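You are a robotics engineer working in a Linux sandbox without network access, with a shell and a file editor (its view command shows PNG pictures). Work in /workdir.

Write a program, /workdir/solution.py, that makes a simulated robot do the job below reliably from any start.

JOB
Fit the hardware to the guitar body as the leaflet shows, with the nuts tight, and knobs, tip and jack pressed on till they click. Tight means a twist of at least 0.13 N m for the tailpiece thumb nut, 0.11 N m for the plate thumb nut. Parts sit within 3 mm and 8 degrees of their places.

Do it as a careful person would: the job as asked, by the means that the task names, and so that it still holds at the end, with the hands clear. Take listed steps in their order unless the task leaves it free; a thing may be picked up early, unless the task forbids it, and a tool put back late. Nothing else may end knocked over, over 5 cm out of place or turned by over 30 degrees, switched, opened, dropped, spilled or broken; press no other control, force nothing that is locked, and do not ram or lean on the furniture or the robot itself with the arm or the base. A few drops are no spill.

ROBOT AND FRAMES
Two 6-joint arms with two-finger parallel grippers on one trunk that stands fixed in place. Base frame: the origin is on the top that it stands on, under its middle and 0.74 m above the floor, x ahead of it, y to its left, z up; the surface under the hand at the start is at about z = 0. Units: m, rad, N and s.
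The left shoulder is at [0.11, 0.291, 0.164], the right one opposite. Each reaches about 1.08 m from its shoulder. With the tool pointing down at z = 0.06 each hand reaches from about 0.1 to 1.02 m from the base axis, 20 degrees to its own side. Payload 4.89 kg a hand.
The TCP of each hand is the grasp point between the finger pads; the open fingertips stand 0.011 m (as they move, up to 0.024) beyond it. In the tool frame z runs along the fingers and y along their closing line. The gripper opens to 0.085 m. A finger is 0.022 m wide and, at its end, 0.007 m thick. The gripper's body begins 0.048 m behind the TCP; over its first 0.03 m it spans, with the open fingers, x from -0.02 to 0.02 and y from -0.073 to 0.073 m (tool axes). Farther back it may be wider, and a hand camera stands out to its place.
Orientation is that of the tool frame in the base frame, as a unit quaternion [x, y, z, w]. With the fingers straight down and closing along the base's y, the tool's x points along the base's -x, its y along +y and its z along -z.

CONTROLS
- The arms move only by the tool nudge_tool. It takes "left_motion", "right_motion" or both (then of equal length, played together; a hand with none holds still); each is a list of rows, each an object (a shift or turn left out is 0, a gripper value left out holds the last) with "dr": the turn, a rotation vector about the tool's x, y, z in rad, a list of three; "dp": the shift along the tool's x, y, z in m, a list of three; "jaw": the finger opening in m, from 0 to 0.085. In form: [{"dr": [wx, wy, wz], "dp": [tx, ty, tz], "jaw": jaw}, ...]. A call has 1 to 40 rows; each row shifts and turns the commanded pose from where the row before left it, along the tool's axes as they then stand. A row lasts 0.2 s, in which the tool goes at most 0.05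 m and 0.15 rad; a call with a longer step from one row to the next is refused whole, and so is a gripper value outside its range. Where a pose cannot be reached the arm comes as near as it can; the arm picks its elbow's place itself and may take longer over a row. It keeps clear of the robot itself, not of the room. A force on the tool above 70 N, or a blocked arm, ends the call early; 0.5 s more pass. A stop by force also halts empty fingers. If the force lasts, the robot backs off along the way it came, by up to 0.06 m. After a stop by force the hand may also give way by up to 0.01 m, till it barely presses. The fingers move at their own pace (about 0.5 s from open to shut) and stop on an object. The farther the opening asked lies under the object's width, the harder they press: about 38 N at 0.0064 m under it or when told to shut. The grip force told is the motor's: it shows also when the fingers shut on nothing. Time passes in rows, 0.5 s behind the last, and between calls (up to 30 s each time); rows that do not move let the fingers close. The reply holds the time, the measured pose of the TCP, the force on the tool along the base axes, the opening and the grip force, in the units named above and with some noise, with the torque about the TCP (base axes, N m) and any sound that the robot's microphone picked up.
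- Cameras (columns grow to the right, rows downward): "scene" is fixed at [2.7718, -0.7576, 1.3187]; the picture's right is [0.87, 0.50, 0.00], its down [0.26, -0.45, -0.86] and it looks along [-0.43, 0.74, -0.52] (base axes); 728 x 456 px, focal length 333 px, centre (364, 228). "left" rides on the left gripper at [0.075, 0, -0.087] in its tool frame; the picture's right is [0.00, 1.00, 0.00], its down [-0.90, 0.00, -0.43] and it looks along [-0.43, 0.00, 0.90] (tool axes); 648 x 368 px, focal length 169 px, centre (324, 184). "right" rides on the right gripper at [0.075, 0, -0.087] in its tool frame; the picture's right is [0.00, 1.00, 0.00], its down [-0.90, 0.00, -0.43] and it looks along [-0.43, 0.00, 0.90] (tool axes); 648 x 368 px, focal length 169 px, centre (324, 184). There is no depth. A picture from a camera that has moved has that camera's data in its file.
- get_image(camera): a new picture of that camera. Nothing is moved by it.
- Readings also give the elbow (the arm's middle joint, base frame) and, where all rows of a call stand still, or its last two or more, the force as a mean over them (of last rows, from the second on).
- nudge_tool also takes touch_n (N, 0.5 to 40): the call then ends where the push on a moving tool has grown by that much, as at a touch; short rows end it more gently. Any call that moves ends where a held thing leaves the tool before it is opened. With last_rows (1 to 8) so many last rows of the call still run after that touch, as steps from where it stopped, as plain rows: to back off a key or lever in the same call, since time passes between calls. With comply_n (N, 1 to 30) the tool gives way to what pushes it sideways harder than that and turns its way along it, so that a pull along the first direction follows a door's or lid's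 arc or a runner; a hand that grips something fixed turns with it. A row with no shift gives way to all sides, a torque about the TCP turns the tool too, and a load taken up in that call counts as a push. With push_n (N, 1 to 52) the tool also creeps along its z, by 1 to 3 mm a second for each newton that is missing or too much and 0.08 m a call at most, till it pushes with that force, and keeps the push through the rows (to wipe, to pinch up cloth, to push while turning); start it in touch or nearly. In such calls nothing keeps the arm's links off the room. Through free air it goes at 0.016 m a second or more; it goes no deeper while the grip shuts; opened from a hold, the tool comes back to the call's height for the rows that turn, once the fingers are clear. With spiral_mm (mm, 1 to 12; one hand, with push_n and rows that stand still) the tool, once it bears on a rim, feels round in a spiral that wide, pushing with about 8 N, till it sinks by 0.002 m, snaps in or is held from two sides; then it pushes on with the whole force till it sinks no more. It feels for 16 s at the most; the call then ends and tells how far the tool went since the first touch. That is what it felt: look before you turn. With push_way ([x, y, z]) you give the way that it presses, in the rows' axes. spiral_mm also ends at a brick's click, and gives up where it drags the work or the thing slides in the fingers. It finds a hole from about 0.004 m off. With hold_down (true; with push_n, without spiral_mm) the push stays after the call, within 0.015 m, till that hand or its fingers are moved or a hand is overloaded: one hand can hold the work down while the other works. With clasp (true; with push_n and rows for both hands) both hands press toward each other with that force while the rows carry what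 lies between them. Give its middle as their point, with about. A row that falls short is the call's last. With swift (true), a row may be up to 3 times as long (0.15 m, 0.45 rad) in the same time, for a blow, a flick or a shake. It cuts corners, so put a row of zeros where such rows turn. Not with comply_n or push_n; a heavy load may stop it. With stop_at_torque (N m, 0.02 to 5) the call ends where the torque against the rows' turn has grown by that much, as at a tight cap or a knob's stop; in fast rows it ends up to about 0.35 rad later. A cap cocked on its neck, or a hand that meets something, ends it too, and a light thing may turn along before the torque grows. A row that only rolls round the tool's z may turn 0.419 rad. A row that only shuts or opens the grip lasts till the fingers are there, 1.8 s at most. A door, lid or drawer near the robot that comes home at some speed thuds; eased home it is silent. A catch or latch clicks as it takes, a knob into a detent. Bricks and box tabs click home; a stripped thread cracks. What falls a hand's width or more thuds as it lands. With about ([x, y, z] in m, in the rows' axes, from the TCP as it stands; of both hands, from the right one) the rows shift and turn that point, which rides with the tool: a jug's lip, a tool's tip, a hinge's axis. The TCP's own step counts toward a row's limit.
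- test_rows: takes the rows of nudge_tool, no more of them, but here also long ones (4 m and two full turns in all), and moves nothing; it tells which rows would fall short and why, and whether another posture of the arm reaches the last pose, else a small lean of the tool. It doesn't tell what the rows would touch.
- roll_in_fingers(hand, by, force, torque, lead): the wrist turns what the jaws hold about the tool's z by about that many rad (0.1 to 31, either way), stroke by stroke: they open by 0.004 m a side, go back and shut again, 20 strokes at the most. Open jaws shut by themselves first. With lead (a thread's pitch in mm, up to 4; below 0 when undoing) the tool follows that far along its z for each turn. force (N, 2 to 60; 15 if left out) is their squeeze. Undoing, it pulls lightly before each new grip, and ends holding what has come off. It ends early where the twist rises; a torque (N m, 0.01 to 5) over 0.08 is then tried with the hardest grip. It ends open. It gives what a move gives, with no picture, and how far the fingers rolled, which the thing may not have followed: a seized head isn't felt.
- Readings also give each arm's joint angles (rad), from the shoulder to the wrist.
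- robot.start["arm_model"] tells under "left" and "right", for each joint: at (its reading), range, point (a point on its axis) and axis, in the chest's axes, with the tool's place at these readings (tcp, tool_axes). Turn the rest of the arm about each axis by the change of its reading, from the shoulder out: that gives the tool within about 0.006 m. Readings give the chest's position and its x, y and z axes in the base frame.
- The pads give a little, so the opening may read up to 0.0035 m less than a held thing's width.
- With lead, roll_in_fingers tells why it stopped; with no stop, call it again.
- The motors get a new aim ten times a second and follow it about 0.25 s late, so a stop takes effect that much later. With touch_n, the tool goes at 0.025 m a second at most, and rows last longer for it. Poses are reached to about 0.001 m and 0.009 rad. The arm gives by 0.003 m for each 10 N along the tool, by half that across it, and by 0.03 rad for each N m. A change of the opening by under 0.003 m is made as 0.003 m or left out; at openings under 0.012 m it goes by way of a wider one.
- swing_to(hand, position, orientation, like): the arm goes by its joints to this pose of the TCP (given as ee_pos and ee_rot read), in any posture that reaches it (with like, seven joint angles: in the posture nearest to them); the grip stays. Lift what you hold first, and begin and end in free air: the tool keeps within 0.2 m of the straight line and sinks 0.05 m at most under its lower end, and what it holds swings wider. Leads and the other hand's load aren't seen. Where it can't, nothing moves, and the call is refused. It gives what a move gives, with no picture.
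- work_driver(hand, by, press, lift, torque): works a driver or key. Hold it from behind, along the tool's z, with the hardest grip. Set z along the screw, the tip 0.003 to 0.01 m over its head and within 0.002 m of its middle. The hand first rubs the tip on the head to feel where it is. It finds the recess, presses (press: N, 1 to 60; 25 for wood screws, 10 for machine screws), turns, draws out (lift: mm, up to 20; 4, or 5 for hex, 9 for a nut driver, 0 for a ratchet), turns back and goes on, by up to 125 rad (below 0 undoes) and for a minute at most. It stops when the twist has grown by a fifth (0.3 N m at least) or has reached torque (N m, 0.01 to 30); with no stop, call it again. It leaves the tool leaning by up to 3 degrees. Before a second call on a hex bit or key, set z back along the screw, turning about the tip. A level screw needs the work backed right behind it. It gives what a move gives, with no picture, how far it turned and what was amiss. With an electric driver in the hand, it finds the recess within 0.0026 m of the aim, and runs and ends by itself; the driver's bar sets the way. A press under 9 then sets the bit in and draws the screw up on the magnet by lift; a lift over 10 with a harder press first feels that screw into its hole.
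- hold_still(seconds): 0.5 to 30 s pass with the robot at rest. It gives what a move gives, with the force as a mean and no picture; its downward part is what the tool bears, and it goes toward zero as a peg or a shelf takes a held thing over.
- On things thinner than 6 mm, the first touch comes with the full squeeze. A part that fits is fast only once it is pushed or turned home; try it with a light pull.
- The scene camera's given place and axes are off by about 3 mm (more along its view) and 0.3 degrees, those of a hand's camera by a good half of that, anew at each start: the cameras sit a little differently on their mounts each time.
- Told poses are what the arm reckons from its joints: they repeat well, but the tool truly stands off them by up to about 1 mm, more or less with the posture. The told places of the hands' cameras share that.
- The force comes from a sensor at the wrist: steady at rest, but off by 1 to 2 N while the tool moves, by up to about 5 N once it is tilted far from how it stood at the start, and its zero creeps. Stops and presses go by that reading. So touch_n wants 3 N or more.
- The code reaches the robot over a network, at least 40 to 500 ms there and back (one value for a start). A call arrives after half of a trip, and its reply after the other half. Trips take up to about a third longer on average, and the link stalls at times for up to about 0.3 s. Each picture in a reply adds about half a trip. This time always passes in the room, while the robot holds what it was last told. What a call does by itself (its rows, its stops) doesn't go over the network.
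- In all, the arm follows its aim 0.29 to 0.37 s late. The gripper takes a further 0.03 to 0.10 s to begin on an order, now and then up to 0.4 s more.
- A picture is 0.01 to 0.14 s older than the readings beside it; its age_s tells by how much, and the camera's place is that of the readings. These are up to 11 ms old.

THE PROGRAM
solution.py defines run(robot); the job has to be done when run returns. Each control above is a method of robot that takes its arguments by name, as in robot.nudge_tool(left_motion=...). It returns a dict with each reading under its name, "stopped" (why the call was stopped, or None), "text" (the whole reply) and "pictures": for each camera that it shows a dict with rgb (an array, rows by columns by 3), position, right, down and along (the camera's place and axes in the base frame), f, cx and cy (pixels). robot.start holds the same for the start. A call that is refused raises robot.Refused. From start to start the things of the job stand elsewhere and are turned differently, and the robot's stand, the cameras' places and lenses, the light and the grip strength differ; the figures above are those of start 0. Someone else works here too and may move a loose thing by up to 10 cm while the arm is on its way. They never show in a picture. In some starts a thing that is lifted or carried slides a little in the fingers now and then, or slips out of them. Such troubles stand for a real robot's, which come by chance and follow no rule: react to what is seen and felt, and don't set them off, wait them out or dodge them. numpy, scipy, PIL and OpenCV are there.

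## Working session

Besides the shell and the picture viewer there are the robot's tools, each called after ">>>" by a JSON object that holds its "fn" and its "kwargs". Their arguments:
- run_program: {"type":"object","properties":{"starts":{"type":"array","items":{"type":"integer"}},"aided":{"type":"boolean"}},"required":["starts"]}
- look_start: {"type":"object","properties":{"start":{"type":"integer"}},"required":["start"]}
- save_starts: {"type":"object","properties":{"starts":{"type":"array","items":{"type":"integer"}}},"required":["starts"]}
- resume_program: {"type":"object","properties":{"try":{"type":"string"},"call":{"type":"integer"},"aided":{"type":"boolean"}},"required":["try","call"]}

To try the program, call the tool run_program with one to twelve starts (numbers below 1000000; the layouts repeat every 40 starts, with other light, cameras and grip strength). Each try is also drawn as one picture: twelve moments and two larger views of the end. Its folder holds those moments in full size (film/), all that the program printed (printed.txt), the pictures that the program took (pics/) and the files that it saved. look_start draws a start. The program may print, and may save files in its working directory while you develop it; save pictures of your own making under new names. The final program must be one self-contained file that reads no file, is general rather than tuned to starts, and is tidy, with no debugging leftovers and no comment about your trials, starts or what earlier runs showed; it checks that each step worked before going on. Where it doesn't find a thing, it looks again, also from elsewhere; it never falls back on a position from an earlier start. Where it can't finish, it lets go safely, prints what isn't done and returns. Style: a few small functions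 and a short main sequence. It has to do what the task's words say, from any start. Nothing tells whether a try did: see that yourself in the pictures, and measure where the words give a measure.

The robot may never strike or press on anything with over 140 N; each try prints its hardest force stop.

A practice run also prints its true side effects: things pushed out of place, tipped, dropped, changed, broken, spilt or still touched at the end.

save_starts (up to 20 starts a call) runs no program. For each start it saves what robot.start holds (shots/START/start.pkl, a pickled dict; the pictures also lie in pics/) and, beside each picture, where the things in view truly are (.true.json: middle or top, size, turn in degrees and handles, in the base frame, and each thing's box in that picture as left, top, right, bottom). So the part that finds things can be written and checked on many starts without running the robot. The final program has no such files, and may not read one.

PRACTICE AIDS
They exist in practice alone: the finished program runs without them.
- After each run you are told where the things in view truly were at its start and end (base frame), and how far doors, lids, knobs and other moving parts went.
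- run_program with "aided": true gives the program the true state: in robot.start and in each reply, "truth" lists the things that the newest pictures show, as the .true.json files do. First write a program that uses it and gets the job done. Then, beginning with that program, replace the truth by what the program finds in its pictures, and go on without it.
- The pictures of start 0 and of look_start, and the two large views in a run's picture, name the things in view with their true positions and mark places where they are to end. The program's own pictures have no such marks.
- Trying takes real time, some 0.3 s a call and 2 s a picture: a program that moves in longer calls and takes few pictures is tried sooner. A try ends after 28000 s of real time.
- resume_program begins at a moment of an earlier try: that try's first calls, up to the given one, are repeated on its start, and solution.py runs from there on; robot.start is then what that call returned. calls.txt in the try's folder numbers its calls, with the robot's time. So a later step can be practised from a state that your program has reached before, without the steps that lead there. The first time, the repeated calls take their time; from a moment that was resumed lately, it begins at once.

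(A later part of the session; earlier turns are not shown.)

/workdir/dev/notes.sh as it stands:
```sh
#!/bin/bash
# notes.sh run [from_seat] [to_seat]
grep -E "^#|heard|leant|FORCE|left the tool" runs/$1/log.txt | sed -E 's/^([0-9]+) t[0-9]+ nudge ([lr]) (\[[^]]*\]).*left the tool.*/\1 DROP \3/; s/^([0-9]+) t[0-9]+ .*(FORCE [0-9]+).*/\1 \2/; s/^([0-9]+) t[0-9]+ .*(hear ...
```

```bash
cd /workdir; cat dev/tail.py dev/drops.py dev/v.py; cat dev/ev.py
```

```text
# ================================================================ development only
import pickle, re, traceback, time, warnings
warnings.simplefilter('ignore')
np.set_printoptions(suppress=True,precision=4,linewidth=220)
def short(t):
    t=t.replace("\n"," ")
    t=re.sub(r'stopped in row (\d+) \(\w+ hand\): the force on the tool changed by as much as was asked.*',r'TOUCH r\1',t)
    t=re.sub(r'stopped in row (\d+) \(\w+ hand\): the force on the tool passed its limit at (\d+) N.*',r'FORCE \2 r\1',t)
    return t
class Timeout(Exception): pass
class SeatTimeout(Exception): pass
LIMIT,SEAT_LIMIT,DROP_P=4500,800,0
class Spy:
    def __init__(s,robot):
        s.robot=robot; s.start=robot.start; s.Refused=robot.Refused; s.truth=[]; s.log=open('log.txt','w'); s.n=0; s.t=0; s.events=[]
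    def __getattr__(s,name):
        def f(**k):
            if s.t>LIMIT: raise Timeout
            if s.t>s.seat_t+SEAT_LIMIT: s.seat_t=s.t; raise SeatTimeout
            forced=name=='nudge_tool' and s.inject(k)
            r=getattr(s.robot,name)(**k); s.n+=1
            if name!='get_image': s.r=r
            if forced: r=dict(r,stopped='FORCED: the held thing left the tool')
            if name=='get_image': s.truth=r.get('truth') or []; print(s.n,'picture',k['camera'],file=s.log)
            else:
                s.t=r['time']; h=k.get('hand') or ('right' if 'right_motion' in k else 'left')
                extra=[l for l in r['text'].split('\n') if l and not l.startswith(('time','left_','right_','chest','left joints','right joints'))]
                R=Rotation.from_quat(r[h+'_ee_rot']).as_matrix(); tw,le=twist_and_lean(R@DOWN)
                opts={a:(round(b,3) if isinstance(b,float) else b) for a,b in k.items() if not a.endswith('motion') and a not in('hand','like','position','orientation')}
                print(s.n,f"t{r['time']:.0f}",name[:5],h[0],(np.array(r[h+'_ee_pos'])*1e3).round(1),f'{np.degrees(tw):.1f}',*([np.degrees(le[:2]).round(1)] if np.abs(le).max()>0.008 else []),'f',np.array(r[h+'_contact_force']),*(['tq',np.array(r[h+'_torque'])] if np.abs(r[h+'_torque']).max()>0.35 or name!='nudge_tool' else []),f"w{r[h+'_width']*1e3:.1f} g{r[h+'_grip_force']:.0f}",opts or '',short(r['stopped'] or ''),[short(e) for e in extra if not e.startswith(('stops so far','stopped in row'))] or '',file=s.log,flush=True)
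            return r
        return f
    seat_t=0; drops=0; r=None
    def inject(s,k):
        if len(k)!=1 or not s.r or s.drops>=2: return False
        (key,rows),=k.items(); h=key[:-7]; w=s.r[h+'_width']
        if s.r[h+'_grip_force']<8 or w<0.0055 or len(rows)<5 or any('jaw' in r for r in rows) or sum(np.linalg.norm(r.get('dp',[0,0,0])) for r in rows)<0.12 or RNG.random()>DROP_P: return False
        i=RNG.integers(1,len(rows)); rows=rows[:i+2]; rows[i]['jaw']=min(w+0.012,0.085); k[key]=rows; s.drops+=1
        return True
    def say(s,*a): print('#',s.n,*a,file=s.log,flush=True)
def patch(owner,name,after=None,before=None):
    f=owner[name] if isinstance(owner,dict) else getattr(owner,name)
    def g(*a,**k):
        c=before(*a,**k) if before else None
        try: r=f(*a,**k)
        except Trouble as e:
            if not getattr(e,'told',0): e.told=1; S.say('TROUBLE',e,(arm_place(e) if e.place else ''))
            raise
        if after: after(r,c,*a,**k)
        return r
    owner.__setitem__(name,g) if isinstance(owner,dict) else setattr(owner,name,g)
def arm_place(e): return (e.place.p*1e3).round()
def vs_truth(part,p):
    ts=[t for t in S.truth if t['name']==part.name]
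    if not ts or p is None: return ''
    t=min(ts,key=lambda t:np.linalg.norm(p.p-t['centre'])); return f"e{((p.p-t['centre'])*1e3).round()} tt{t['tilt']}"
def tilt(p): return round(np.degrees(np.arccos(np.clip(p.R[2,2],-1,1))))
def on_look(v,c,arm): v.n=S.n; v.info=(S.n+1,arm.side,arm.mount.p,arm.mount.R,arm.balance.copy(),arm.zero)
def on_recognise(r,c,part,views,centre,floors): S.last=(r,floors)
def on_best(r,c,b,part,views,rough):
    sc,p=r; al,floors=S.last
    S.events.append(dict(part=part.name,views=[v.info for v in views],centre=rough.p,floors=floors,score=sc,pose=p and (p.p,p.R),truth=S.truth,body=(b.body.p,b.body.R),fitted=len(b.fitted)))
    other=p and max([s for s,q in al if q.R[:,2]@p.R[:,2]<0.7 or (part is PLATE and q.R[:,0]@p.R[:,0]<0)],default=0)
    S.say('see',len(S.events)-1,f'{sc:.2f}',*([f'/{other:.2f}',((b.body.inv()@p.p)*1e3).round(),'tilt',tilt(p),np.round(p.why,1) if sc<0.42 else '',vs_truth(part,p)] if p else []))
def on_sight(r,c,b,part,views,centre,half,*a):
    S.sights.append(dict(part=part.name,views=[v.info for v in views],centre=centre,half=half,poses=[(p.p,p.R) for p in r],body=(b.body.p,b.body.R),fitted=len(b.fitted),truth=[t for v in views for t in v.truth if t['name']==part.name]))
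    ts=[t for v in views for t in v.truth if t['name']==part.name]
    S.say('sight',len(S.sights)-1,''.join('+' if any(np.linalg.norm((p.p-t['centre'])[:2])<0.02 for t in ts) else '-' for p in r))
def on_track(r,old,bench):
    d=(bench.body.p-old.p)[:2]*1e3
    if np.abs(d).max()>2.0: S.say('body moved',d.round(1),round(np.degrees(bench.body.yaw-old.yaw),2))
def on_match(r,c,b,v):
    if b.left.holding: S.say('check',round(r[1],2),((r[0].p-b.body.p)[:2]*1e3).round(1))
def on_look2(v,c,arm): on_look(v,c,arm); v.truth=S.truth
def dump(*a): pickle.dump(S.events,open('events.pkl','wb')); pickle.dump(S.sights,open('sights.pkl','wb'))
G=globals()
patch(Arm,'look',on_look2)
patch(Arm,'touch',lambda r,c,arm,goal,*a,**k:S.say('touch',round(r*1e3,1)))
patch(Arm,'push',lambda r,c,arm,f,*a,**k:S.say('spiral' if k else 'push',f,((arm.pose.p-c.p)*1e3).round(1),'found' if k and arm.stopped else ''),lambda arm,*a,**k:arm.pose)
patch(Bench,'track_body',on_track,lambda b:b.body)
patch(Bench,'match_body',on_match)
patch(Bench,'slide_leaflet',lambda r,c,b,g:c is b.leaflet or S.say('leaflet',(c.p[:2]*1e3).round(),'->',(b.leaflet.p[:2]*1e3).round()),lambda b,g:b.leaflet)
patch(Bench,'prepare',lambda r,c,b:S.say('prepared',b.body.p,'zero',round(b.left.zero*1e3,2),'mount',(b.left.mount.p*1e3).round(1),(b.right.mount.p*1e3).round(1)))
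patch(Bench,'seat_camera',lambda r,c,b,arm,v:S.say('seat',arm.side[0],r,((b.body.p-c.p)*1e3).round(1)),lambda b,*a:b.body)
patch(G,'recognise',on_recognise)
patch(G,'best_loose',on_best)
patch(G,'sightings',on_sight)
patch(G,'measure',lambda r,c,b,part,pose:S.say('measure',round(r[0].why[0],2)))
patch(G,'pick_up',lambda r,c,b,arm,g,p:S.say('pick',arm.side[0],round(arm.opening*1e3,1),'at',((p.inv()@(g@(finger_tips(g.width)*Z)))*1e3).round()))
patch(G,'relay',lambda r,c,*a:S.say('relaid'))
patch(G,'let_go',lambda r,c,*a:r and S.say('let go'))
patch(G,'insert',lambda r,c,*a:S.say('landed'))
patch(G,'make_fast',lambda r,c,*a:S.say('HOME' if r else 'not home'))
patch(G,'fit_part',dump,lambda b,seat:S.say('=====',SEATS.index(seat),seat.part.name,f't{S.t:.0f}'))
strict_fit=fit_part
def fit_part(bench,seat):
    S.seat_t=S.t; S.drops=0
    try: strict_fit(bench,seat)
    except (Trouble,SeatTimeout) as t:
        print('GAVE UP',SEATS.index(seat),seat.part.name,type(t).__name__); S.seat_t=S.t; S.drops=9; S.lost.append(seat); dump()
        if seat.part in (PLATE,TAILPIECE) or len(S.lost)>2: raise Timeout
        let_go(bench)
real_check=check_loose_parts
def check_loose_parts(b): S.seat_t=S.t; S.lost or real_check(b)
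real_run=run
def run(robot):
    global S,print,RNG; RNG=np.random.default_rng(int(robot.start['pictures']['left']['rgb'].sum())); S=Spy(robot); S.lost=[]; S.sights=[]; import builtins
    print=lambda *a,**k: None if str(a[0]).startswith('Trying') else builtins.print(*a,**k)
    try: real_run(S)
    except Timeout: print('cut short')
    except Exception: print(traceback.format_exc()[-700:])
    finally: dump()
LIMIT,SEAT_LIMIT,DROP_P=5000,800,0.4
# v.py run:event[:k] ...  -> pics/m.png, two views per event
from ev import *
T=[]
for a in sys.argv[1:]:
    run,i,*k=a.split(':'); e=events(run)[int(i)]; part=BY[e['part']]; p=e['pose'] and Pose(*e['pose']); t=true(e)
    for j,v in enumerate(views(run,e)[:2]):
        T.append(tile(v,t['centre'] if t and np.linalg.norm(t['centre']-e['centre'])<0.06 else e['centre'],float(k[0]) if k else 4 if part.round else 1.6,f"{a} {e['score']:.2f} tt{t and t['tilt']}",part=part,p=p if j else None))
sheet(T)
import sys; sys.path.insert(0,'/workdir')
import pickle,json,warnings,glob,os; warnings.simplefilter('ignore')
import sol; from sol import *
np.set_printoptions(suppress=True,precision=4,linewidth=220)
BY={v.name:v for v in vars(sol).values() if isinstance(v,Part)}
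import functools
@functools.cache
def picmap(run):
    calls=[int(l.split()[0]) for l in open(f'/workdir/runs/{run}/log.txt') if ' picture ' in l and not l.startswith('#') and len(l.split())==3]
    files=sorted((f[:-5] for f in glob.glob(f'/workdir/runs/{run}/pics/*.json') if not os.path.basename(f).startswith('000') and 'true' not in f),key=lambda f:int(os.path.basename(f).split('_')[0]))
    return dict(zip(calls,files))
def picfile(run,call): return picmap(run)[call]
def view(run,n,side='left',mp=np.zeros(3),mR=np.eye(3),bal=np.ones(3),zero=0):
    b=picfile(run,n-1); d=json.load(open(b+'.json')); d['rgb']=cv2.imread(b+'.png')[...,::-1]
    return View(d,Pose(mp,mR),bal,zero)
def events(run): return pickle.load(open(f'/workdir/runs/{run}/events.pkl','rb'))
def views(run,e): return [view(run,*i) for i in e['views']]
def tile(v,centre,k,txt='',size=(320,200),part=None,p=None,gain=1):
    c=v.pixels(np.array(centre)); w,h=size
    im=cv2.warpAffine(np.clip(v.rgb*gain,0,255).astype(np.uint8),np.float32([[k,0,-k*c[0]+w/2],[0,k,-k*c[1]+h/2]]),size,flags=cv2.INTER_CUBIC)
    if p is not None:
        for q in (v.pixels(part.edges(p.R,p.inv()@v.camera.p).moved(p).points)-c)*k+[w/2,h/2]: cv2.circle(im,tuple(np.round(q).astype(int)),0,(0,255,255),1)
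    cv2.putText(im,txt,(2,12),0,0.4,(255,255,0),1); return im
def sheet(tiles,n=4):
    tiles=tiles+[np.zeros_like(tiles[0])]*(-len(tiles)%n)
    cv2.imwrite('/workdir/pics/m.png',np.vstack([np.hstack(tiles[i:i+n]) for i in range(0,len(tiles),n)])[...,::-1])
def true(e):
    ts=[t for t in e['truth'] if t['name']==e['part']]
    return min(ts,key=lambda t:np.linalg.norm((e['centre']-t['centre'])[:2])) if ts else None
```

```bash
cd /workdir
cd dev; export OMP_NUM_THREADS=1; python3 v.py 030_start15:64:8 030_start33:87:8 030_start15:66:8 030_start17:41:8 030_start17:57:6 030_start17:73:6 030_start1:31:6 030_start17:62:5
```

```text
(no output)
```

View /workdir/pics/m.png

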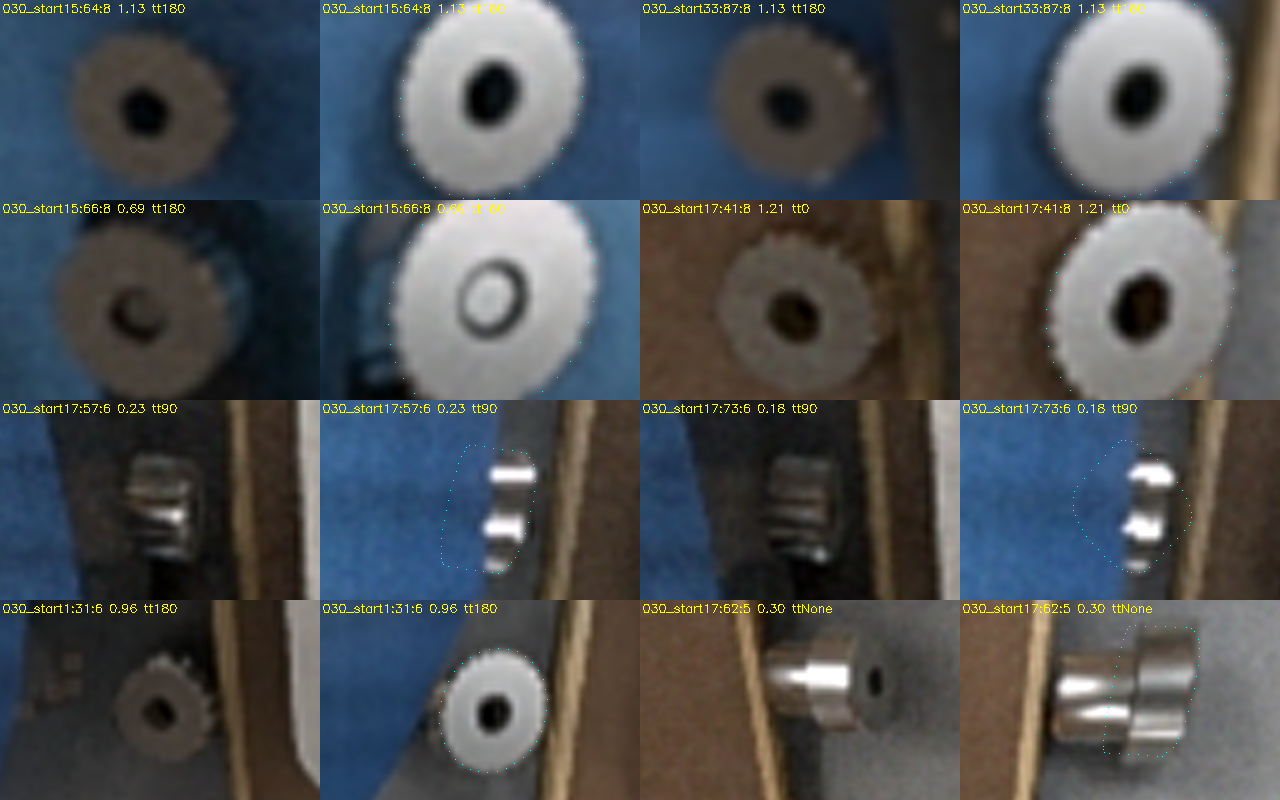

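```bash
cd /workdir; bash dev/notes.sh 030_start25 0 0 | cut -c1-2600; echo; bash dev/notes.sh 030_start25 3 3 | cut -c1-2600; echo;  bash dev/notes.sh 030_start31 5 5 | cut -c1-2600
```

```text
===== 0 cream pickup t102|60 sight 0 +----|64 see 0 0.56 /0.40 [-424 -156 -22] tilt 15 e[0 -1 -1] tt13|75 leaflet [182 20] -> [184 119]|78 touch -0.8|80 pick r 35.3 at [-0 0 4]|81 DROP [614 101.9 120.1]|81 TROUBLE a part slipped from the fingers [614 102 120]|92 leaflet [184 119] -> [180 14]|99 see 1 0.00|111 sight 1 --+-|115 see 2 0.10 /0.06 [-357 51 -27] tilt 1 [0.6 0.3 4.1] e[-165 -91 3] tt180|120 see 3 0.00|125 see 4 0.00|136 leaflet [180 14] -> [184 119]|141 see 5 0.00|141 sight 2 -----|145 see 6 0.00|149 see 7 0.09 /0.06 [-359 190 -29] tilt 0 [0.5 0.4 2.7] e[-304 -98 0] tt180|153 see 8 0.12 /0.08 [-357 51 -26] tilt 2 [0.7 0.3 3.9] e[-164 -91 3] tt180|157 see 9 0.00|161 see 10 0.00|173 sight 3 -----|177 see 11 0.09 /0.07 [-357 196 -29] tilt 0 [0.5 0.3 1.5] e[-310 -95 0] tt180|181 see 12 0.14 /0.09 [-357 50 -26] tilt 3 [0.7 0.3 4.1] e[-164 -91 4] tt180|185 see 13 0.00|189 see 14 0.01 /0.00 [-487 -174 -29] tilt 180 [0.1 0.4 0.5] e[64 -214 0] tt180|193 see 15 0.00|204 leaflet [184 119] -> [183 20]|218 sight 4 -----|222 see 16 0.00|226 see 17 0.00|230 see 18 0.00|234 see 19 0.00|244 leaflet [183 20] -> [182 268]|249 see 20 0.00|260 leaflet [182 268] -> [182 20]|275 sight 5 -----|279 see 21 0.14 /0.09 [-360 190 -29] tilt 0 [0.5 0.4 3.3] e[-304 -99 0] tt180|283 see 22 0.15 /0.10 [-358 51 -27] tilt 2 [0.7 0.3 3.8] e[-164 -92 3] tt180|287 see 23 0.08 /0.07 [-773 -196 -17] tilt 90 [0.4 0.7 0.5] e[95 -499 12] tt180|291 see 24 0.04 /0.03 [-686 -228 -16] tilt 89 [0.3 0.7 0.5] e[124 -411 14] tt180|295 see 25 0.00|310 sight 6 -----|314 see 26 0.09 /0.06 [258 36 -35] tilt 1 [0.5 0.8 2] e[-169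 524 -6] tt180|318 see 27 0.10 /0.08 [255 -48 -26] tilt 90 [0.4 0.9 0.5] e[-85 523 3] tt180|322 see 28 0.11 /0.10 [255 -48 -26] tilt 90 [0.4 0.9 0.5] e[-85 523 3] tt180|326 see 29 0.08 /0.06 [257 -15 -29] tilt 0 [0.3 0.8 3.1] e[-118 525 0] tt180|330 see 30 0.08 /0.07 [257 -16 -29] tilt 0 [0.3 0.7 3] e[-117 525 0] tt180|330 TROUBLE the cream pickup could not be found or fitted 

===== 3 pickup ring t971|481 sight 9 +++-+|486 see 38 0.96 /0.03 [-358 193 -33] tilt 8 e[0 -1 1] tt9|488 touch -0.4|490 pick r 50.1 at [-0 0 -2]|491 DROP [441.4 150.3 119.1]|491 TROUBLE a part slipped from the fingers [441 150 119]|498 see 39 0.00|508 sight 10 +----|513 see 40 0.78 /0.05 [-268 176 -34] tilt 11 e[1 0 0] tt12|515 touch 0.0|517 pick r 50.1 at [0 0 -3]|518 DROP [470.3 239.6 119.7]|518 TROUBLE a part slipped from the fingers [470 240 120]|525 see 41 0.00|535 sight 11 ++-+-|539 see 42 0.20 /0.17 [-1 0 14] tilt 23 [0.5 0.7 4.1] e[-0 -1 9] tt0|543 see 43 0.25 /0.16 [-1 -0 15] tilt 21 [0.6 0.7 3] e[0 -1 10] tt0|547 see 44 0.21 /0.07 [-0 -0 14] tilt 13 [0.5 0.7 3] e[0 -0 9] tt0|551 see 45 0.18 /0.05 [-184 120 -16] tilt 17 [0.5 0.7 2.8] e[1 1 1] tt28|555 see 46 0.17 /0.03 [-0 0 12] tilt 25 [0.4 0.7 4] e[-0 -1 8] tt0|557 touch 0.3|559 TROUBLE the fingers did not close on a part |565 see 47 0.22 /0.14 [-2 -1 15] tilt 27 [0.5 0.7 3.7] e[0 -2 10] tt0|575 sight 12 ++---|579 see 48 0.18 /0.01 [-0 -0 15] tilt 27 [0.5 0.7 4.2] e[-0 -0 11] tt0|583 see 49 0.36 /0.07 [-1 -0 8] tilt 11 [0.6 0.8 2.2] e[0 -1 4] tt0|587 see 50 0.19 /0.09 [1 -0 18] tilt 17 [0.5 0.6 2.9] e[0 0 14] tt0|591 see 51 0.04 /0.03 [-178 115 -26] tilt 15 [0.4 0.3 0.8] e[6 7 -10] tt28|595 see 52 0.03 /0.03 [-12 4 27] tilt 59 [0.3 0.3 4.5] e[-4 -13 23] tt0|597 touch 4.7|598 TROUBLE the fingers did not close on a part |604 see 53 0.24 /0.22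 [-2 -0 14] tilt 26 [0.6 0.7 3.6] e[0 -2 10] tt0|614 sight 13 ++---|618 see 54 0.27 /0.01 [-1 -0 9] tilt 15 [0.6 0.8 3.2] e[0 -1 4] tt0|622 see 55 0.22 /0.16 [-1 -0 14] tilt 21 [0.5 0.7 3] e[0 -1 10] tt0|626 see 56 0.27 /0.16 [-0 -0 14] tilt 24 [0.6 0.7 4] e[0 -0 9] tt0|630 see 57 0.02 /0.02 [-149 82 -15] tilt 104 [0.3 0.3 0.5] e[37 38 1] tt28|634 see 58 0.02 /0.01 [-44 0 4] tilt 0 [0.3 0.4 0.2] e[1 -44 -1] tt0|636 touch -1.0|638 TROUBLE the fingers did not close on a part |644 see 59 0.22 /0.20 [-2 -0 14] tilt 27 [0.5 0.7 3.7] e[0 -2 10] tt0|654 sight 14 +----|658 see 60 0.18 /0.09 [-0 -0 15] tilt 27 [0.5 0.7 4.2] e[-0 -0 11] tt0|662 see 61 0.24 /0.10 [-0 -0 15] tilt 21 [0.6 0.7 3] e[0 -0 11] tt0|666 see 62 0.23 /0.11 [1 -0 17] tilt 16 [0.6 0.6 2.9] e[-0 1 13] tt0|670 see 63 0.04 /0.04 [-179 114 -26] tilt 16 [0.4 0.4 0.8] e[6 7 -9] tt28|674 see 64 0.06 /0.03 [-10 -0 6] tilt 48 [0.4 0.4 3.4] e[0 -10 1] tt0|676 touch -0.2|678 TROUBLE the fingers did not close on a part |684 see 65 0.22 /0.18 [-2 -0 14] tilt 26 [0.5 0.7 3.7] e[0 -2 10] tt0|694 sight 15 ++---|698 see 66 0.20 /0.01 [-2 -0 12] tilt 0 [0.5 0.7 3.3] e[0 -2 8] tt0|702 see 67 0.27 /0.08 [-1 -0 10] ti

===== 5 bridge collar t888|452 sight 10 ---|456 see 29 0.05 /0.04 [383 -143 -27] tilt 90 [0.4 0.3 1.7] e[29 82 0] tt90|460 see 30 0.07 /0.03 [403 48 -27] tilt 90 [0.4 0.3 1.6] e[-161 110 0] tt90|464 see 31 0.46 /0.35 [298 -118 -29] tilt 91 e[1 -2 -1] tt90|468 see 32 0.45 /0.36 [298 -118 -28] tilt 89 e[1 -2 -0] tt90|470 touch 16.4|471 TROUBLE the fingers did not close on a part |477 see 33 0.46 /0.42 [298 -117 -27] tilt 90 e[0 -2 0] tt90|481 see 34 0.44 /0.17 [298 -118 -27] tilt 90 e[0 -2 0] tt90|483 touch 14.2|484 TROUBLE the fingers did not close on a part |490 see 35 0.48 /0.46 [298 -117 -27] tilt 90 e[0 -2 0] tt90|494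 see 36 0.47 /0.34 [298 -118 -27] tilt 90 e[0 -2 0] tt90|496 touch 14.9|497 TROUBLE the fingers did not close on a part |503 see 37 0.46 /0.44 [298 -118 -27] tilt 90 e[0 -2 0] tt90|507 see 38 0.50 /0.42 [298 -118 -27] tilt 90 e[1 -2 0] tt90|509 touch 14.6|510 TROUBLE the fingers did not close on a part |516 see 39 0.50 /0.48 [298 -117 -27] tilt 90 e[0 -2 0] tt90|520 see 40 0.48 /0.37 [298 -118 -27] tilt 90 e[0 -2 0] tt90|522 touch 14.8|523 TROUBLE the fingers did not close on a part |529 see 41 0.22 /0.43 [298 -118 -27] tilt 90 [0.8 0.8 0.5] e[0 -2 0] tt90|533 see 42 0.24 /0.41 [298 -118 -27] tilt 90 [0.7 0.7 5.1] e[0 -2 0] tt90|543 sight 11 +--|547 see 43 0.25 /0.49 [298 -117 -27] tilt 90 [0.9 0.8 0.5] e[-0 -2 0] tt90|551 see 44 0.20 /0.23 [298 -117 -27] tilt 90 [0.7 0.6 5.7] e[0 -2 0] tt90|555 see 45 0.18 /0.30 [298 -118 -28] tilt 92 [0.8 0.8 0.5] e[1 -2 -1] tt90|559 see 46 0.19 /0.32 [298 -118 -27] tilt 90 [0.7 0.6 5.9] e[1 -2 0] tt90|563 see 47 0.02 /0.01 [379 -147 -30] tilt 92 [0.4 0.2 0.5] e[33 78 -2] tt90|565 touch 15.5|566 TROUBLE the fingers did not close on a part |572 see 48 0.22 /0.40 [298 -118 -29] tilt 94 [0.8 0.8 0.5] e[0 -1 -1] tt90|576 see 49 0.19 /0.33 [298 -118 -28] tilt 90 [0.7 0.7 6.2] e[0 -2 -0] tt90|586 sight 12 +--|590 see 50 0.19 /0.36 [298 -117 -27] tilt 90 [0.8 0.8 0.5] e[0 -2 0] tt90|594 see 51 0.18 /0.20 [298 -118 -27] tilt 90 [0.7 0.6 5.2] e[0 -2 0] tt90|598 see 52 0.21 /0.33 [298 -118 -27] tilt 90 [0.8 0.8 0.5] e[0 -2 0] tt90|602 see 53 0.23 /0.40 [298 -118 -27] tilt 90 [0.7 0.7 5.9] e[0 -2 0] tt90|606 see 54 0.02 /0.02 [378 -145 -26] tilt 83 [0.4 0.3 0.1] e[31 77 2] tt90|608 touch 14.4|609 TROUBLE the fingers did not close on a part |615 see 55 0.18 /0.27 [298 -118 -28] tilt 93 [0.8 0.8 0.5] e[0 -2 -1] tt90|619 see 56 0.18 /0.26 [298 -118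 -27] tilt 90 [0.6 0.7 6.4] e[1 -2 0] tt90|629 sight 13 +--|633 see 57 0.20 /0.40 [298 -117 -28] tilt 93 [0.8 0.8 0.5] e[0 -2 -0] tt90|637 see 58 0.21 /0.38 [298 -118 -28] 
```

```bash
cd /workdir/dev; export OMP_NUM_THREADS=1; python3 v.py 030_start31:31:4 030_start31:33:2 030_start25:3:1.2 030_start25:4:1.2 030_start25:45:1.3 030_start25:51:1.3 030_start25:49:1.3 030_start25:47:1.3; sed -n '/^468 /,/^472 /p' ../runs/030_start31/log.txt | cut -c1-200
```

```text
468 picture left
# 468 see 32 0.45 /0.36 [ 298. -118.  -28.] tilt 89  e[ 1. -2. -0.] tt90
469 t917 nudge l [723.4 479.3  62.8] 17.9 [  4.7 -15.3] f [0.4 0.6 0.4] w24.5 g0   
470 t920 nudge l [727.2 480.2  52.1] 17.8 [  4.7 -15.3] f [0.7 0.2 1.4] w24.8 g0 {'touch_n': 5} TOUCH r11 
# 470 touch 16.4
471 t920 nudge l [726.8 480.2  91.3] 17.8 [  4.7 -15.3] f [0.3 0.2 0.5] w24.5 g0   
# 471 TROUBLE the fingers did not close on a part 
472 t923 nudge l [671.9 230.2 134.7] -2.2 f [-0.5  0.8  0. ] w85.3 g0   
```

View /workdir/pics/m.png

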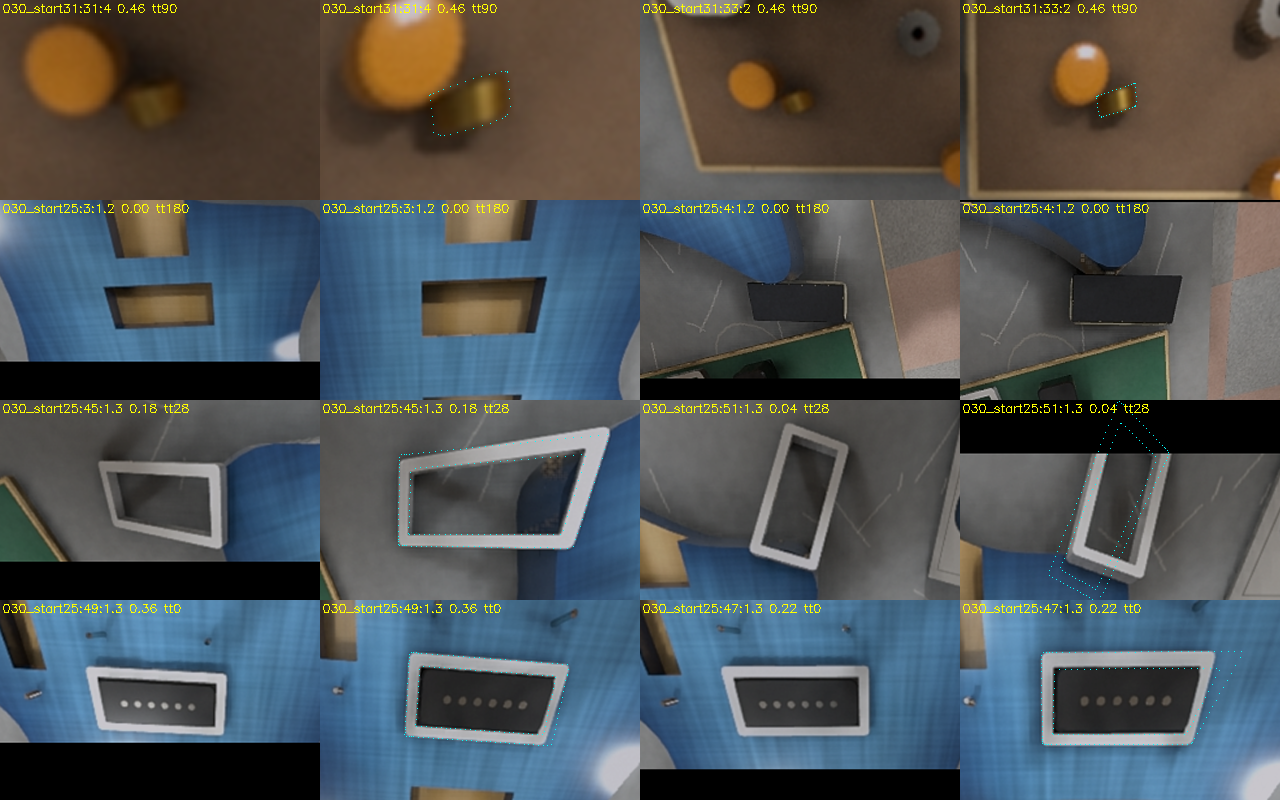

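```bash
cd /workdir; bash dev/notes.sh 030_start36 7 7 | cut -c1-2600; echo; bash dev/notes.sh 030_start31 7 7 | cut -c1-2600; echo;  bash dev/notes.sh 030_start36 9 9 | cut -c1-700; echo; bash dev/notes.sh 030_start39 8 8 | cut -c1-1800;  echo; bash dev/notes.sh 030_start25 9 9 | cut -c1-1500
```

```text
===== 7 guitar bridge t857|395 sight 9 +----|400 see 17 0.22 /0.14 [-476 56 -24] tilt 14 [0.5 0.8 1.3] e[-0 2 13] tt0|404 see 18 0.07 /0.04 [-420 156 -31] tilt 39 [0.4 0.9 0.1] e[-97 62 5] tt0|415 leaflet [178 14] -> [184 121]|420 see 19 0.11 /0.07 [-304 -215 -27] tilt 180 [0.4 0.9 0.2] e[278 161 9] tt0|424 see 20 0.03 /0.03 [-400 258 -28] tilt 88 [0.3 0.8 0] e[-198 86 8] tt0|436 sight 10 +----|440 see 21 0.20 /0.18 [-478 56 -37] tilt 90 [0.6 0.8 0.2] e[-0 0 -0] tt0|444 see 22 0.04 /0.04 [-509 148 -24] tilt 161 [0.3 0.8 0.2] e[-94 -27 13] tt0|448 see 23 0.07 /0.05 [-268 -160 -28] tilt 90 [0.3 0.7 0.5] e[226 199 9] tt0|452 see 24 0.05 /0.05 [-469 109 -32] tilt 173 [0.3 0.7 0.2] e[-53 11 4] tt0|456 see 25 0.04 /0.02 [-219 -202 -31] tilt 92 [0.3 0.9 0.5] e[269 246 6] tt0|467 leaflet [184 121] -> [184 20]|481 sight 11 -----|485 see 26 0.10 /0.08 [79 96 2] tilt 161 [0.4 0.9 0.2] e[-14 558 38] tt0|489 see 27 0.07 /0.06 [-78 4 19] tilt 0 [0.5 0.7 0] e[71 397 56] tt0|493 see 28 0.06 /0.10 [11 3 13] tilt 79 [0.4 0.7 0.1] e[75 486 50] tt0|497 see 29 0.06 /0.12 [-15 3 12] tilt 85 [0.5 0.6 0] e[74 460 49] tt0|501 see 30 0.04 /0.10 [-100 -2 11] tilt 83 [0.4 0.6 0] e[75 374 47] tt0|516 sight 12 +-+--|520 see 31 0.38 /0.14 [-477 56 -38] tilt 1 [0.7 0.9 2.2] e[0 1 -1] tt0|524 see 32 0.03 /0.11 [-435 223 -36] tilt 0 [0.3 0.7 0] e[-165 51 -0] tt0|528 see 33 0.28 /0.24 [-474 56 -36] tilt 0 [0.6 0.8 1.1] e[0 4 -0] tt0|532 see 34 0.08 /0.07 [-420 158 -33] tilt 139 [0.4 0.8 0.2] e[-99 62 4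] tt0|536 see 35 0.08 /0.06 [-411 -175 -37] tilt 90 [0.5 0.6 0] e[234 56 -0] tt0|538 touch 8.2|541 TROUBLE the fingers did not close on a part |549 see 36 0.26 /0.18 [-472 56 -36] tilt 0 [0.6 0.8 1.2] e[-0 4 -0] tt0|561 sight 13 +----|565 see 37 0.42 /0.14 [-475 56 -38] tilt 0 e[-0 1 -1] tt0|567 touch 8.1|570 TROUBLE the fingers did not close on a part |578 see 38 0.33 /0.13 [-474 57 -36] tilt 0 [0.6 0.9 2] e[-1 1 0] tt0|590 sight 14 ++---|594 see 39 0.19 /0.15 [-471 57 -36] tilt 0 [0.5 0.8 0.8] e[-1 3 -0] tt0|598 see 40 0.34 /0.19 [-471 57 -36] tilt 0 [0.7 0.8 0.9] e[-1 3 -0] tt0|602 see 41 0.08 /0.05 [-470 105 -32] tilt 163 [0.4 0.7 0.2] e[-48 7 4] tt0|606 see 42 0.03 /0.02 [-503 138 -29] tilt 164 [0.3 0.7 0.2] e[-83 -25 8] tt0|610 see 43 0.11 /0.07 [-461 -22 -29] tilt 82 [0.6 0.6 0.3] e[79 10 7] tt0|612 touch 7.8|615 TROUBLE the fingers did not close on a part |623 see 44 0.24 /0.19 [-467 58 -37] tilt 0 [0.5 0.8 1.2] e[-0 3 -0] tt0|635 sight 15 +----|639 see 45 0.28 /0.13 [-468 57 -36] tilt 0 [0.6 0.8 1.3] e[-0 3 0] tt0|643 see 46 0.07 /0.06 [-409 154 -32] tilt 69 [0.4 0.6 0.5] e[-94 66 5

===== 7 guitar bridge t1779|1038 sight 26 +----|1043 see 126 0.82 /0.36 [-439 -131 -27] tilt 0 e[1 -1 0] tt0|1045 touch -0.5|1047 pick r 13.9 at [0 0 -5]|1049 touch -0.4|1051 relaid|1056 see 127 0.60 /0.15 [-76 87 7] tilt 0 e[0 -2 -1] tt0|1058 measure 0.92|1060 touch -0.7|1062 pick l 13.9 at [0 0 -5]|1064 check 0.95 [0.3 0.1]|1072 touch 12.6|1073 spiral 10 [-2.7 2 -16.5] found|1075 landed|1079 touch -2.4|1080 not home|1084 see 128 0.49 /0.23 [45 0 10] tilt 7 e[1 -1 -2] tt6|1086 touch -0.2|1088 pick l 13.9 at [-0 0 -5]|1089 DROP [616.7 365.4 120.9]|1089 TROUBLE a part slipped from the fingers [617 365 120]|1095 see 129 0.03 /0.02 [202 11 20] tilt 172 [0.3 0.6 0.2] e[-4 120 13] tt0|1105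 sight 27 +----|1109 see 130 0.42 /0.12 [80 1 5] tilt 2 [0.9 0.8 2.3] e[1 -2 -2] tt0|1113 see 131 0.11 /0.09 [77 94 2] tilt 0 [0.5 0.9 0.1] e[-92 -1 -6] tt0|1117 see 132 0.10 /0.09 [66 96 6] tilt 164 [0.4 0.9 0.2] e[-95 -13 -2] tt0|1121 see 133 0.07 /0.08 [12 1 13] tilt 81 [0.5 0.7 0] e[-1 -70 5] tt0|1125 see 134 0.05 /0.05 [290 -29 -36] tilt 0 [0.3 0.7 0.2] e[39 207 -44] tt0|1127 touch 16.1|1128 TROUBLE the fingers did not close on a part |1134 see 135 0.61 /0.16 [80 2 7] tilt 0 e[1 -2 -1] tt0|1136 touch 13.9|1137 TROUBLE the fingers did not close on a part |1143 see 136 0.60 /0.12 [80 2 7] tilt 0 e[1 -2 -1] tt0|1145 touch 22.9|1146 TROUBLE the fingers did not close on a part |1152 see 137 0.54 /0.14 [80 1 7] tilt 0 e[1 -2 -1] tt0|1154 touch 22.6|1155 TROUBLE the fingers did not close on a part |1161 see 138 0.47 /0.14 [80 1 7] tilt 0 e[1 -1 -1] tt0|1163 touch 13.8|1164 TROUBLE the fingers did not close on a part |1170 see 139 0.22 /0.14 [80 1 7] tilt 0 [0.7 0.8 2.3] e[1 -1 -1] tt0|1180 sight 28 +----|1184 see 140 0.27 /0.18 [80 2 7] tilt 0 [0.8 0.8 2.3] e[1 -1 -1] tt0|1188 see 141 0.12 /0.09 [75 96 7] tilt 170 [0.5 0.9 0.2] e[-94 -2 -1] tt0|1192 see 142 0.05 /0.13 [-94 -0 12] tilt 4 [0.4 0.8 0] e[-5 -175 5] tt0|1196 see 143 0.06 /0.07 [13 1 13] tilt 85 [0.5 0.7 0] e[-2 -69 5] tt0|1200 see 144 0.05 /0.06 [14 5 19] tilt 90 [0.4 0.6 0] e[-5 -67 12] tt0|1202 touch 22.6|1203 TROUBLE the fingers did not close on a part |1209 see 145 0.21 /0.14 [80 2 7] tilt 0 [0.7 0.8 2.4] e[0 -2 -1] tt0|1219 sight 29 +----|1223 see 146 0.28 /0.14 [80 1 7] tilt 0 [0.8 0.8 2.3] e[1 -1 -1] tt0|1227 see 147 0.06 /0.07 [83 92 -9] tilt 177 [0.4 0.9 0.2] e[-90 5 -16] tt0|1231 see 148 0.04 /0.12 [-98 -1 11] tilt 79 [0.4 0.8 0] e[-4 -180 3] tt0|1235 see 149 0.07 /0.08 [13 2 13] tilt 85 [0.5 0.7 0] e[-2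 -69 5] tt0|1239 see 150 0.05 /0.07 [11 1 13] tilt 79 [0.4 0.6 0] e[-1 -70 6] tt0|1241 touch 22.8|1242 

===== 9 tailpiece thumb nut t2100|972 sight 23 -----|976 see 82 0.11 /0.10 [318 56 -29] tilt 0 [0.4 0.5 2.8] e[-111 94 6] tt90|980 see 83 0.06 /0.06 [262 35 -25] tilt 90 [0.3 0.8 0.5] e[-92 37 9] tt90|984 see 84 0.08 /0.06 [280 -56 -27] tilt 82 [0.3 0.9 0.5] e[-0 50 7] tt90|988 see 85 0.09 /0.07 [279 -19 -34] tilt 90 [0.3 0.9 1.1] e[-37 51 0] tt90|992 see 86 0.05 /0.04 [270 105 -25] tilt 92 [0.3 0.8 0.5] e[-161 48 10] tt90|1004 sight 24 -+---|1008 see 87 0.11 /0.08 [316 53 -30] tilt 87 [0.5 0.5 1] e[-108 91 4] tt90|1012 see 88 0.39 /0.38 [230 -59 -34] tilt 90 [0.7 0.9 0.5] e[0 0 0] tt90|1016 see 89 0.37 /0.24 [230 -59 -34] tilt 89 [0.6 0.9 5.2] e[0 0 1] tt90|1020 see 90 0.05 /0.04 [264 1 -25

===== 8 tailpiece thumb nut t1295|706 sight 18 ++---|710 see 54 1.20 /0.14 [353 -15 -29] tilt 0 e[-0 -0 -1] tt0|712 measure 0.95|714 touch -0.2|716 pick l 18.1 at [0 0 -1]|717 DROP [599.2 482.6 120.1]|717 TROUBLE a part slipped from the fingers [599 483 120]|723 see 55 0.00|733 sight 19 ++---|737 see 56 1.18 /0.24 [320 -84 -29] tilt 0 e[-0 0 -1] tt0|739 measure 0.91|741 touch -0.4|743 pick l 18.9 at [0 0 -1]|744 DROP [621.5 473.3 120.3]|744 TROUBLE a part slipped from the fingers [622 473 120]|750 see 57 0.00|760 sight 20 +--++|764 see 58 0.61 /0.26 [281 -78 -29] tilt 0 e[-1 -0 -1] tt180|766 measure 0.82|768 touch -0.2|770 pick l 18.9 at [0 0 -1]|772 check 0.83 [-0.2 -0.4]|775 touch -2.4|777 landed|781 touch -0.6|786 touch -0.5|787 not home|791 see 59 0.54 /0.23 [96 -41 22] tilt 0 e[-1 0 0] tt180|793 measure 0.93|795 touch -0.6|797 pick l 17.8 at [0 0 -2]|799 check 0.87 [-0.4 -0.6]|807 touch -2.3|809 landed|813 touch -0.6|818 touch -0.7|819 not home|823 see 60 0.47 /0.23 [97 -41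 22] tilt 0 e[-1 0 0] tt180|825 measure 0.91|827 touch -0.6|829 pick l 18.9 at [0 0 -2]|831 check 0.83 [-0.4 -0.1]|835 touch -2.9|837 landed|841 touch -0.6|846 touch -0.7|847 not home|851 see 61 0.49 /0.20 [97 -41 22] tilt 0 e[-0 0 0] tt180|853 measure 0.93|855 touch 1.1|857 pick l 18.9 at [0 0 -2]|859 check 0.82 [-0.3 -0.4]|862 touch -3.7|864 landed|868 touch -0.7|873 touch -0.5|874 not home|878 see 62 0.55 /0.25 [97 -41 22] tilt 0 e[-1 0 0] tt180|880 measure 0.93|882 touch -0.8|884 pick l 17.8 at [0 0 -2]|886 check 0.82 [-0.6 -0.5]|889 touch -3.2|891 landed|895 touch -0.5|900 touch -0.5|901 not home|905 see 63 0.49 /0.32 [96 -41 22] tilt 0 e[-1 -0 0] tt180|907 measure 0.91|909 touch 1.3|911 pick l 18.9 at [0 0 -2]|913 check 0.83 [-0.1 -0.5]|917 touch -2.7|919 landed|923 touch -0.6|928 touch -0.

===== 9 tailpiece thumb nut t2762|1324 sight 32 -----|1328 see 132 0.23 /0.15 [245 -163 -20] tilt 107 [0.6 0.9 0.5] e[95 2 -5] tt0|1332 see 133 0.17 /0.17 [245 -162 -25] tilt 0 [0.4 0.9 2.8] e[95 3 -9] tt0|1336 see 134 0.10 /0.09 [246 -44 -25] tilt 90 [0.4 1 0.5] e[-23 -0 -10] tt0|1340 see 135 0.13 /0.11 [246 -69 -34] tilt 90 [0.4 0.9 0.5] e[2 0 -19] tt0|1344 see 136 0.09 /0.08 [244 -69 -25] tilt 90 [0.3 0.8 1.5] e[2 -1 -10] tt0|1348 see 137 0.08 /0.08 [254 71 -27] tilt 94 [0.3 0.9 0.5] e[-139 4 -12] tt0|1352 see 138 0.09 /0.08 [266 32 -38] tilt 0 [0.3 0.9 0.6] e[-100 18 -23] tt0|1364 sight 33 -++--|1368 see 139 0.21 /0.15 [243 -165 -25] tilt 90 [0.5 0.9 0.5] e[97 1 -10] tt0|1372 see 140 0.10 /0.09 [244 -164 -26] tilt 102 [0.4 0.9 0.5] e[97 2 -10] tt0|1376 see 141 0.12 /0.12 [246 -89 -30] tilt 88 [0.4 0.9 0.4] e[21 2 -14] tt0|1380 see 142 0.09 /0.08 [245 -70 -25] tilt 97 [0.3 0.9 1.1] e[3 0 -10] tt0|1384 see 143 0.21 /0.20 [251 -68 -29] tilt 0 [0.4 1 1.5] e[0 5 -14] tt0|1388 see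 144 0.10 /0.06 [254 71 -28] tilt 93 [0.4 0.9 0.5] e[-139 4 -12] tt0|1392 see 145 0.09 /0.08 [266 36 -27] tilt 100 [0.4 0.9 0.5] e[-104 17 -12] tt0|1406 sight 34 -----|1410 see 146 0.07 /0.06 [-8 3 11] tilt 96 [0.4 0.7 0.5] e[-40 -107 -11] tt0|1414 see 147 0.08 /0.22 [43 38 20] tilt 92 [0.4 0.7 0.5] e[-77 -57 -1] tt0|1418 see 148 0.07 /0.09 [96 46 19] tilt 94 [0.4 0.6 0.5] e[-86 -4 -2] tt0|1422 see 149 0.15 /0.14 [46 -37 16] tilt 89 [0.5 0.9 0.2] e[-2 -51 -5] tt0|1426 see 150 0.13 /0.19 [46 -37 15] til
```

```bash
cd /workdir/dev; export OMP_NUM_THREADS=1; python3 v.py 030_start36:31:1.6 030_start36:37:1.6 030_start31:135:2 030_start31:128:2 030_start25:143:4 030_start36:88:4; sed -n '/^1072 /,/^1075 /p' ../runs/030_start31/log.txt | cut -c1-300; cd ..; bash dev/notes.sh 030_start36 8 9 | tr '|' '\n' | grep -vE "^[0-9]+ see [0-9]+ 0.[01]" | head -60 | tr '\n' '|' | cut -c1-2500
```

```text
1072 t1850 nudge l [617.1 238.5  90.1] -2.4 f [-0.5  0.   0.9] w13.9 g24 {'touch_n': 5} TOUCH r9 
# 1072 touch 12.6
1073 t1856 nudge l [614.4 240.5  73.6] -2.4 [-0.1 -2.6] f [-0.5  0.2  1.1] w13.9 g24 {'push_n': 10, 'spiral_mm': 3} stopped in row 3 (left hand): it sank and bears again, or is held from two sides; the commanded pose is now the measured one ['the left tool went since the first touch: [-0.0028, 0.001
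# 1073 spiral 10 [ -2.7   2.  -16.5] found
1074 t1858 nudge l [614.4 240.5  73.6] -2.4 [-0.1 -2.6] f [-0.6  0.6  0.2] w22.0 g0   
1075 t1858 nudge l [614.2 240.5 114. ] -2.4 [-0.1 -2.6] f [ 0.   0.6 -0.9] w22.0 g0   
===== 8 tailpiece thumb nut t1670|805 sight 19 ++---|810 see 67 1.22 /0.18 [270 -104 -29] tilt 0 e[-0 1 -1] tt0|812 measure 0.95|814 touch -0.5|816 pick l 17.6 at [0 0 -1]|817 DROP [652 443.1 120]|817 TROUBLE a part slipped from the fingers [652 443 120]|833 sight 20 +----|837 see 69 0.34 /0.33 [227 -58 -33] tilt 91 [0.7 0.9 0.5] e[-0 1 1] tt90|841 see 70 0.40 /0.33 [228 -58 -34] tilt 90 [0.6 0.9 5.5] e[-0 2 0] tt90|859 touch 7.4|861 DROP [666.2 518 74.4]|861 TROUBLE the fingers did not close on a part |867 see 75 0.39 /0.34 [232 -58 -34] tilt 90 [0.7 0.9 0.5] e[-1 3 0] tt90|871 see 76 0.31 /0.24 [232 -58 -34] tilt 90 [0.5 0.9 5.8] e[-0 3 0] tt90|881 sight 21 -++--|889 see 78 1.18 /0.31 [346 -61 -29] tilt 0 e[0 1 -1] tt0|891 measure 0.87|893 touch -0.3|895 pick l 17.6 at [0 0 -1]|896 DROP [626.8 386.3 119.2]|896 TROUBLE a part slipped from the fingers [627 386 119]|902 touch -2.4|903 not home|917 sight 22 +-+--|921 see 80 1.23 /0.30 [147 -45 5] tilt 0 e[-0 2 -0] tt0|923 touch 0.1|925 pick l 17.6 at [0 0 -2]|927 touch 0.0|929 relaid|933 see 81 1.16 /0.29 [173 5 5] tilt 0 e[0 2 -0] tt0|935 measure 0.95|937 touch -1.0|939 pick l 18.4 at [0 0 -2]|941 check 0.92 [-0.1 -0.2]|946 touch 2.9|947 spiral 10 [-1.6 -0.8 -3.8] found|949 landed|953 touch 5.4|956 touch 0.2|971 touch -0.8|972 HOME|===== 9 tailpiece thumb nut t2100|972 sight 23 -----|1004 sight 24 -+---|1012 see 88 0.39 /0.38 [230 -59 -34] tilt 90 [0.7 0.9 0.5] e[0 0 0] tt90|1016 see 89 0.37 /0.24 [230 -59 -34] tilt 89 [0.6 0.9 5.2] e[0 0 1] tt90|1030 touch 6.5|1032 DROP [664.3 519.8 74.2]|1032 TROUBLE the fingers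 did not close on a part |1038 see 93 0.35 /0.30 [231 -58 -33] tilt 90 [0.7 0.9 0.5] e[-0 0 1] tt90|1042 see 94 0.41 /0.30 [231 -58 -34] tilt 90 [0.6 0.9 6.1] e[-0 1 0] tt90|1052 sight 25 -+---|1064 see 97 0.31 /0.27 [232 -57 -36] tilt 87 [0.7 1 0.5] e[-1 1 -1] tt90|1068 see 98 0.41 /0.26 [232 -57 -34] tilt 90 [0.6 1 5.9] e[-1 1 0] tt90|1082 touch 12.9|1084 TROUBLE the fingers did not close on a part |1090 see 102 0.39 /0.37 [231 -58 -34] tilt 93 [0.7 0.9 0.5] e[-0 1 0] tt90|1094 see 103 0.41 /0.34 [231 -58 -34] tilt 90 [0.6 0.9 4.8] e[-0 1 0] tt90|
```

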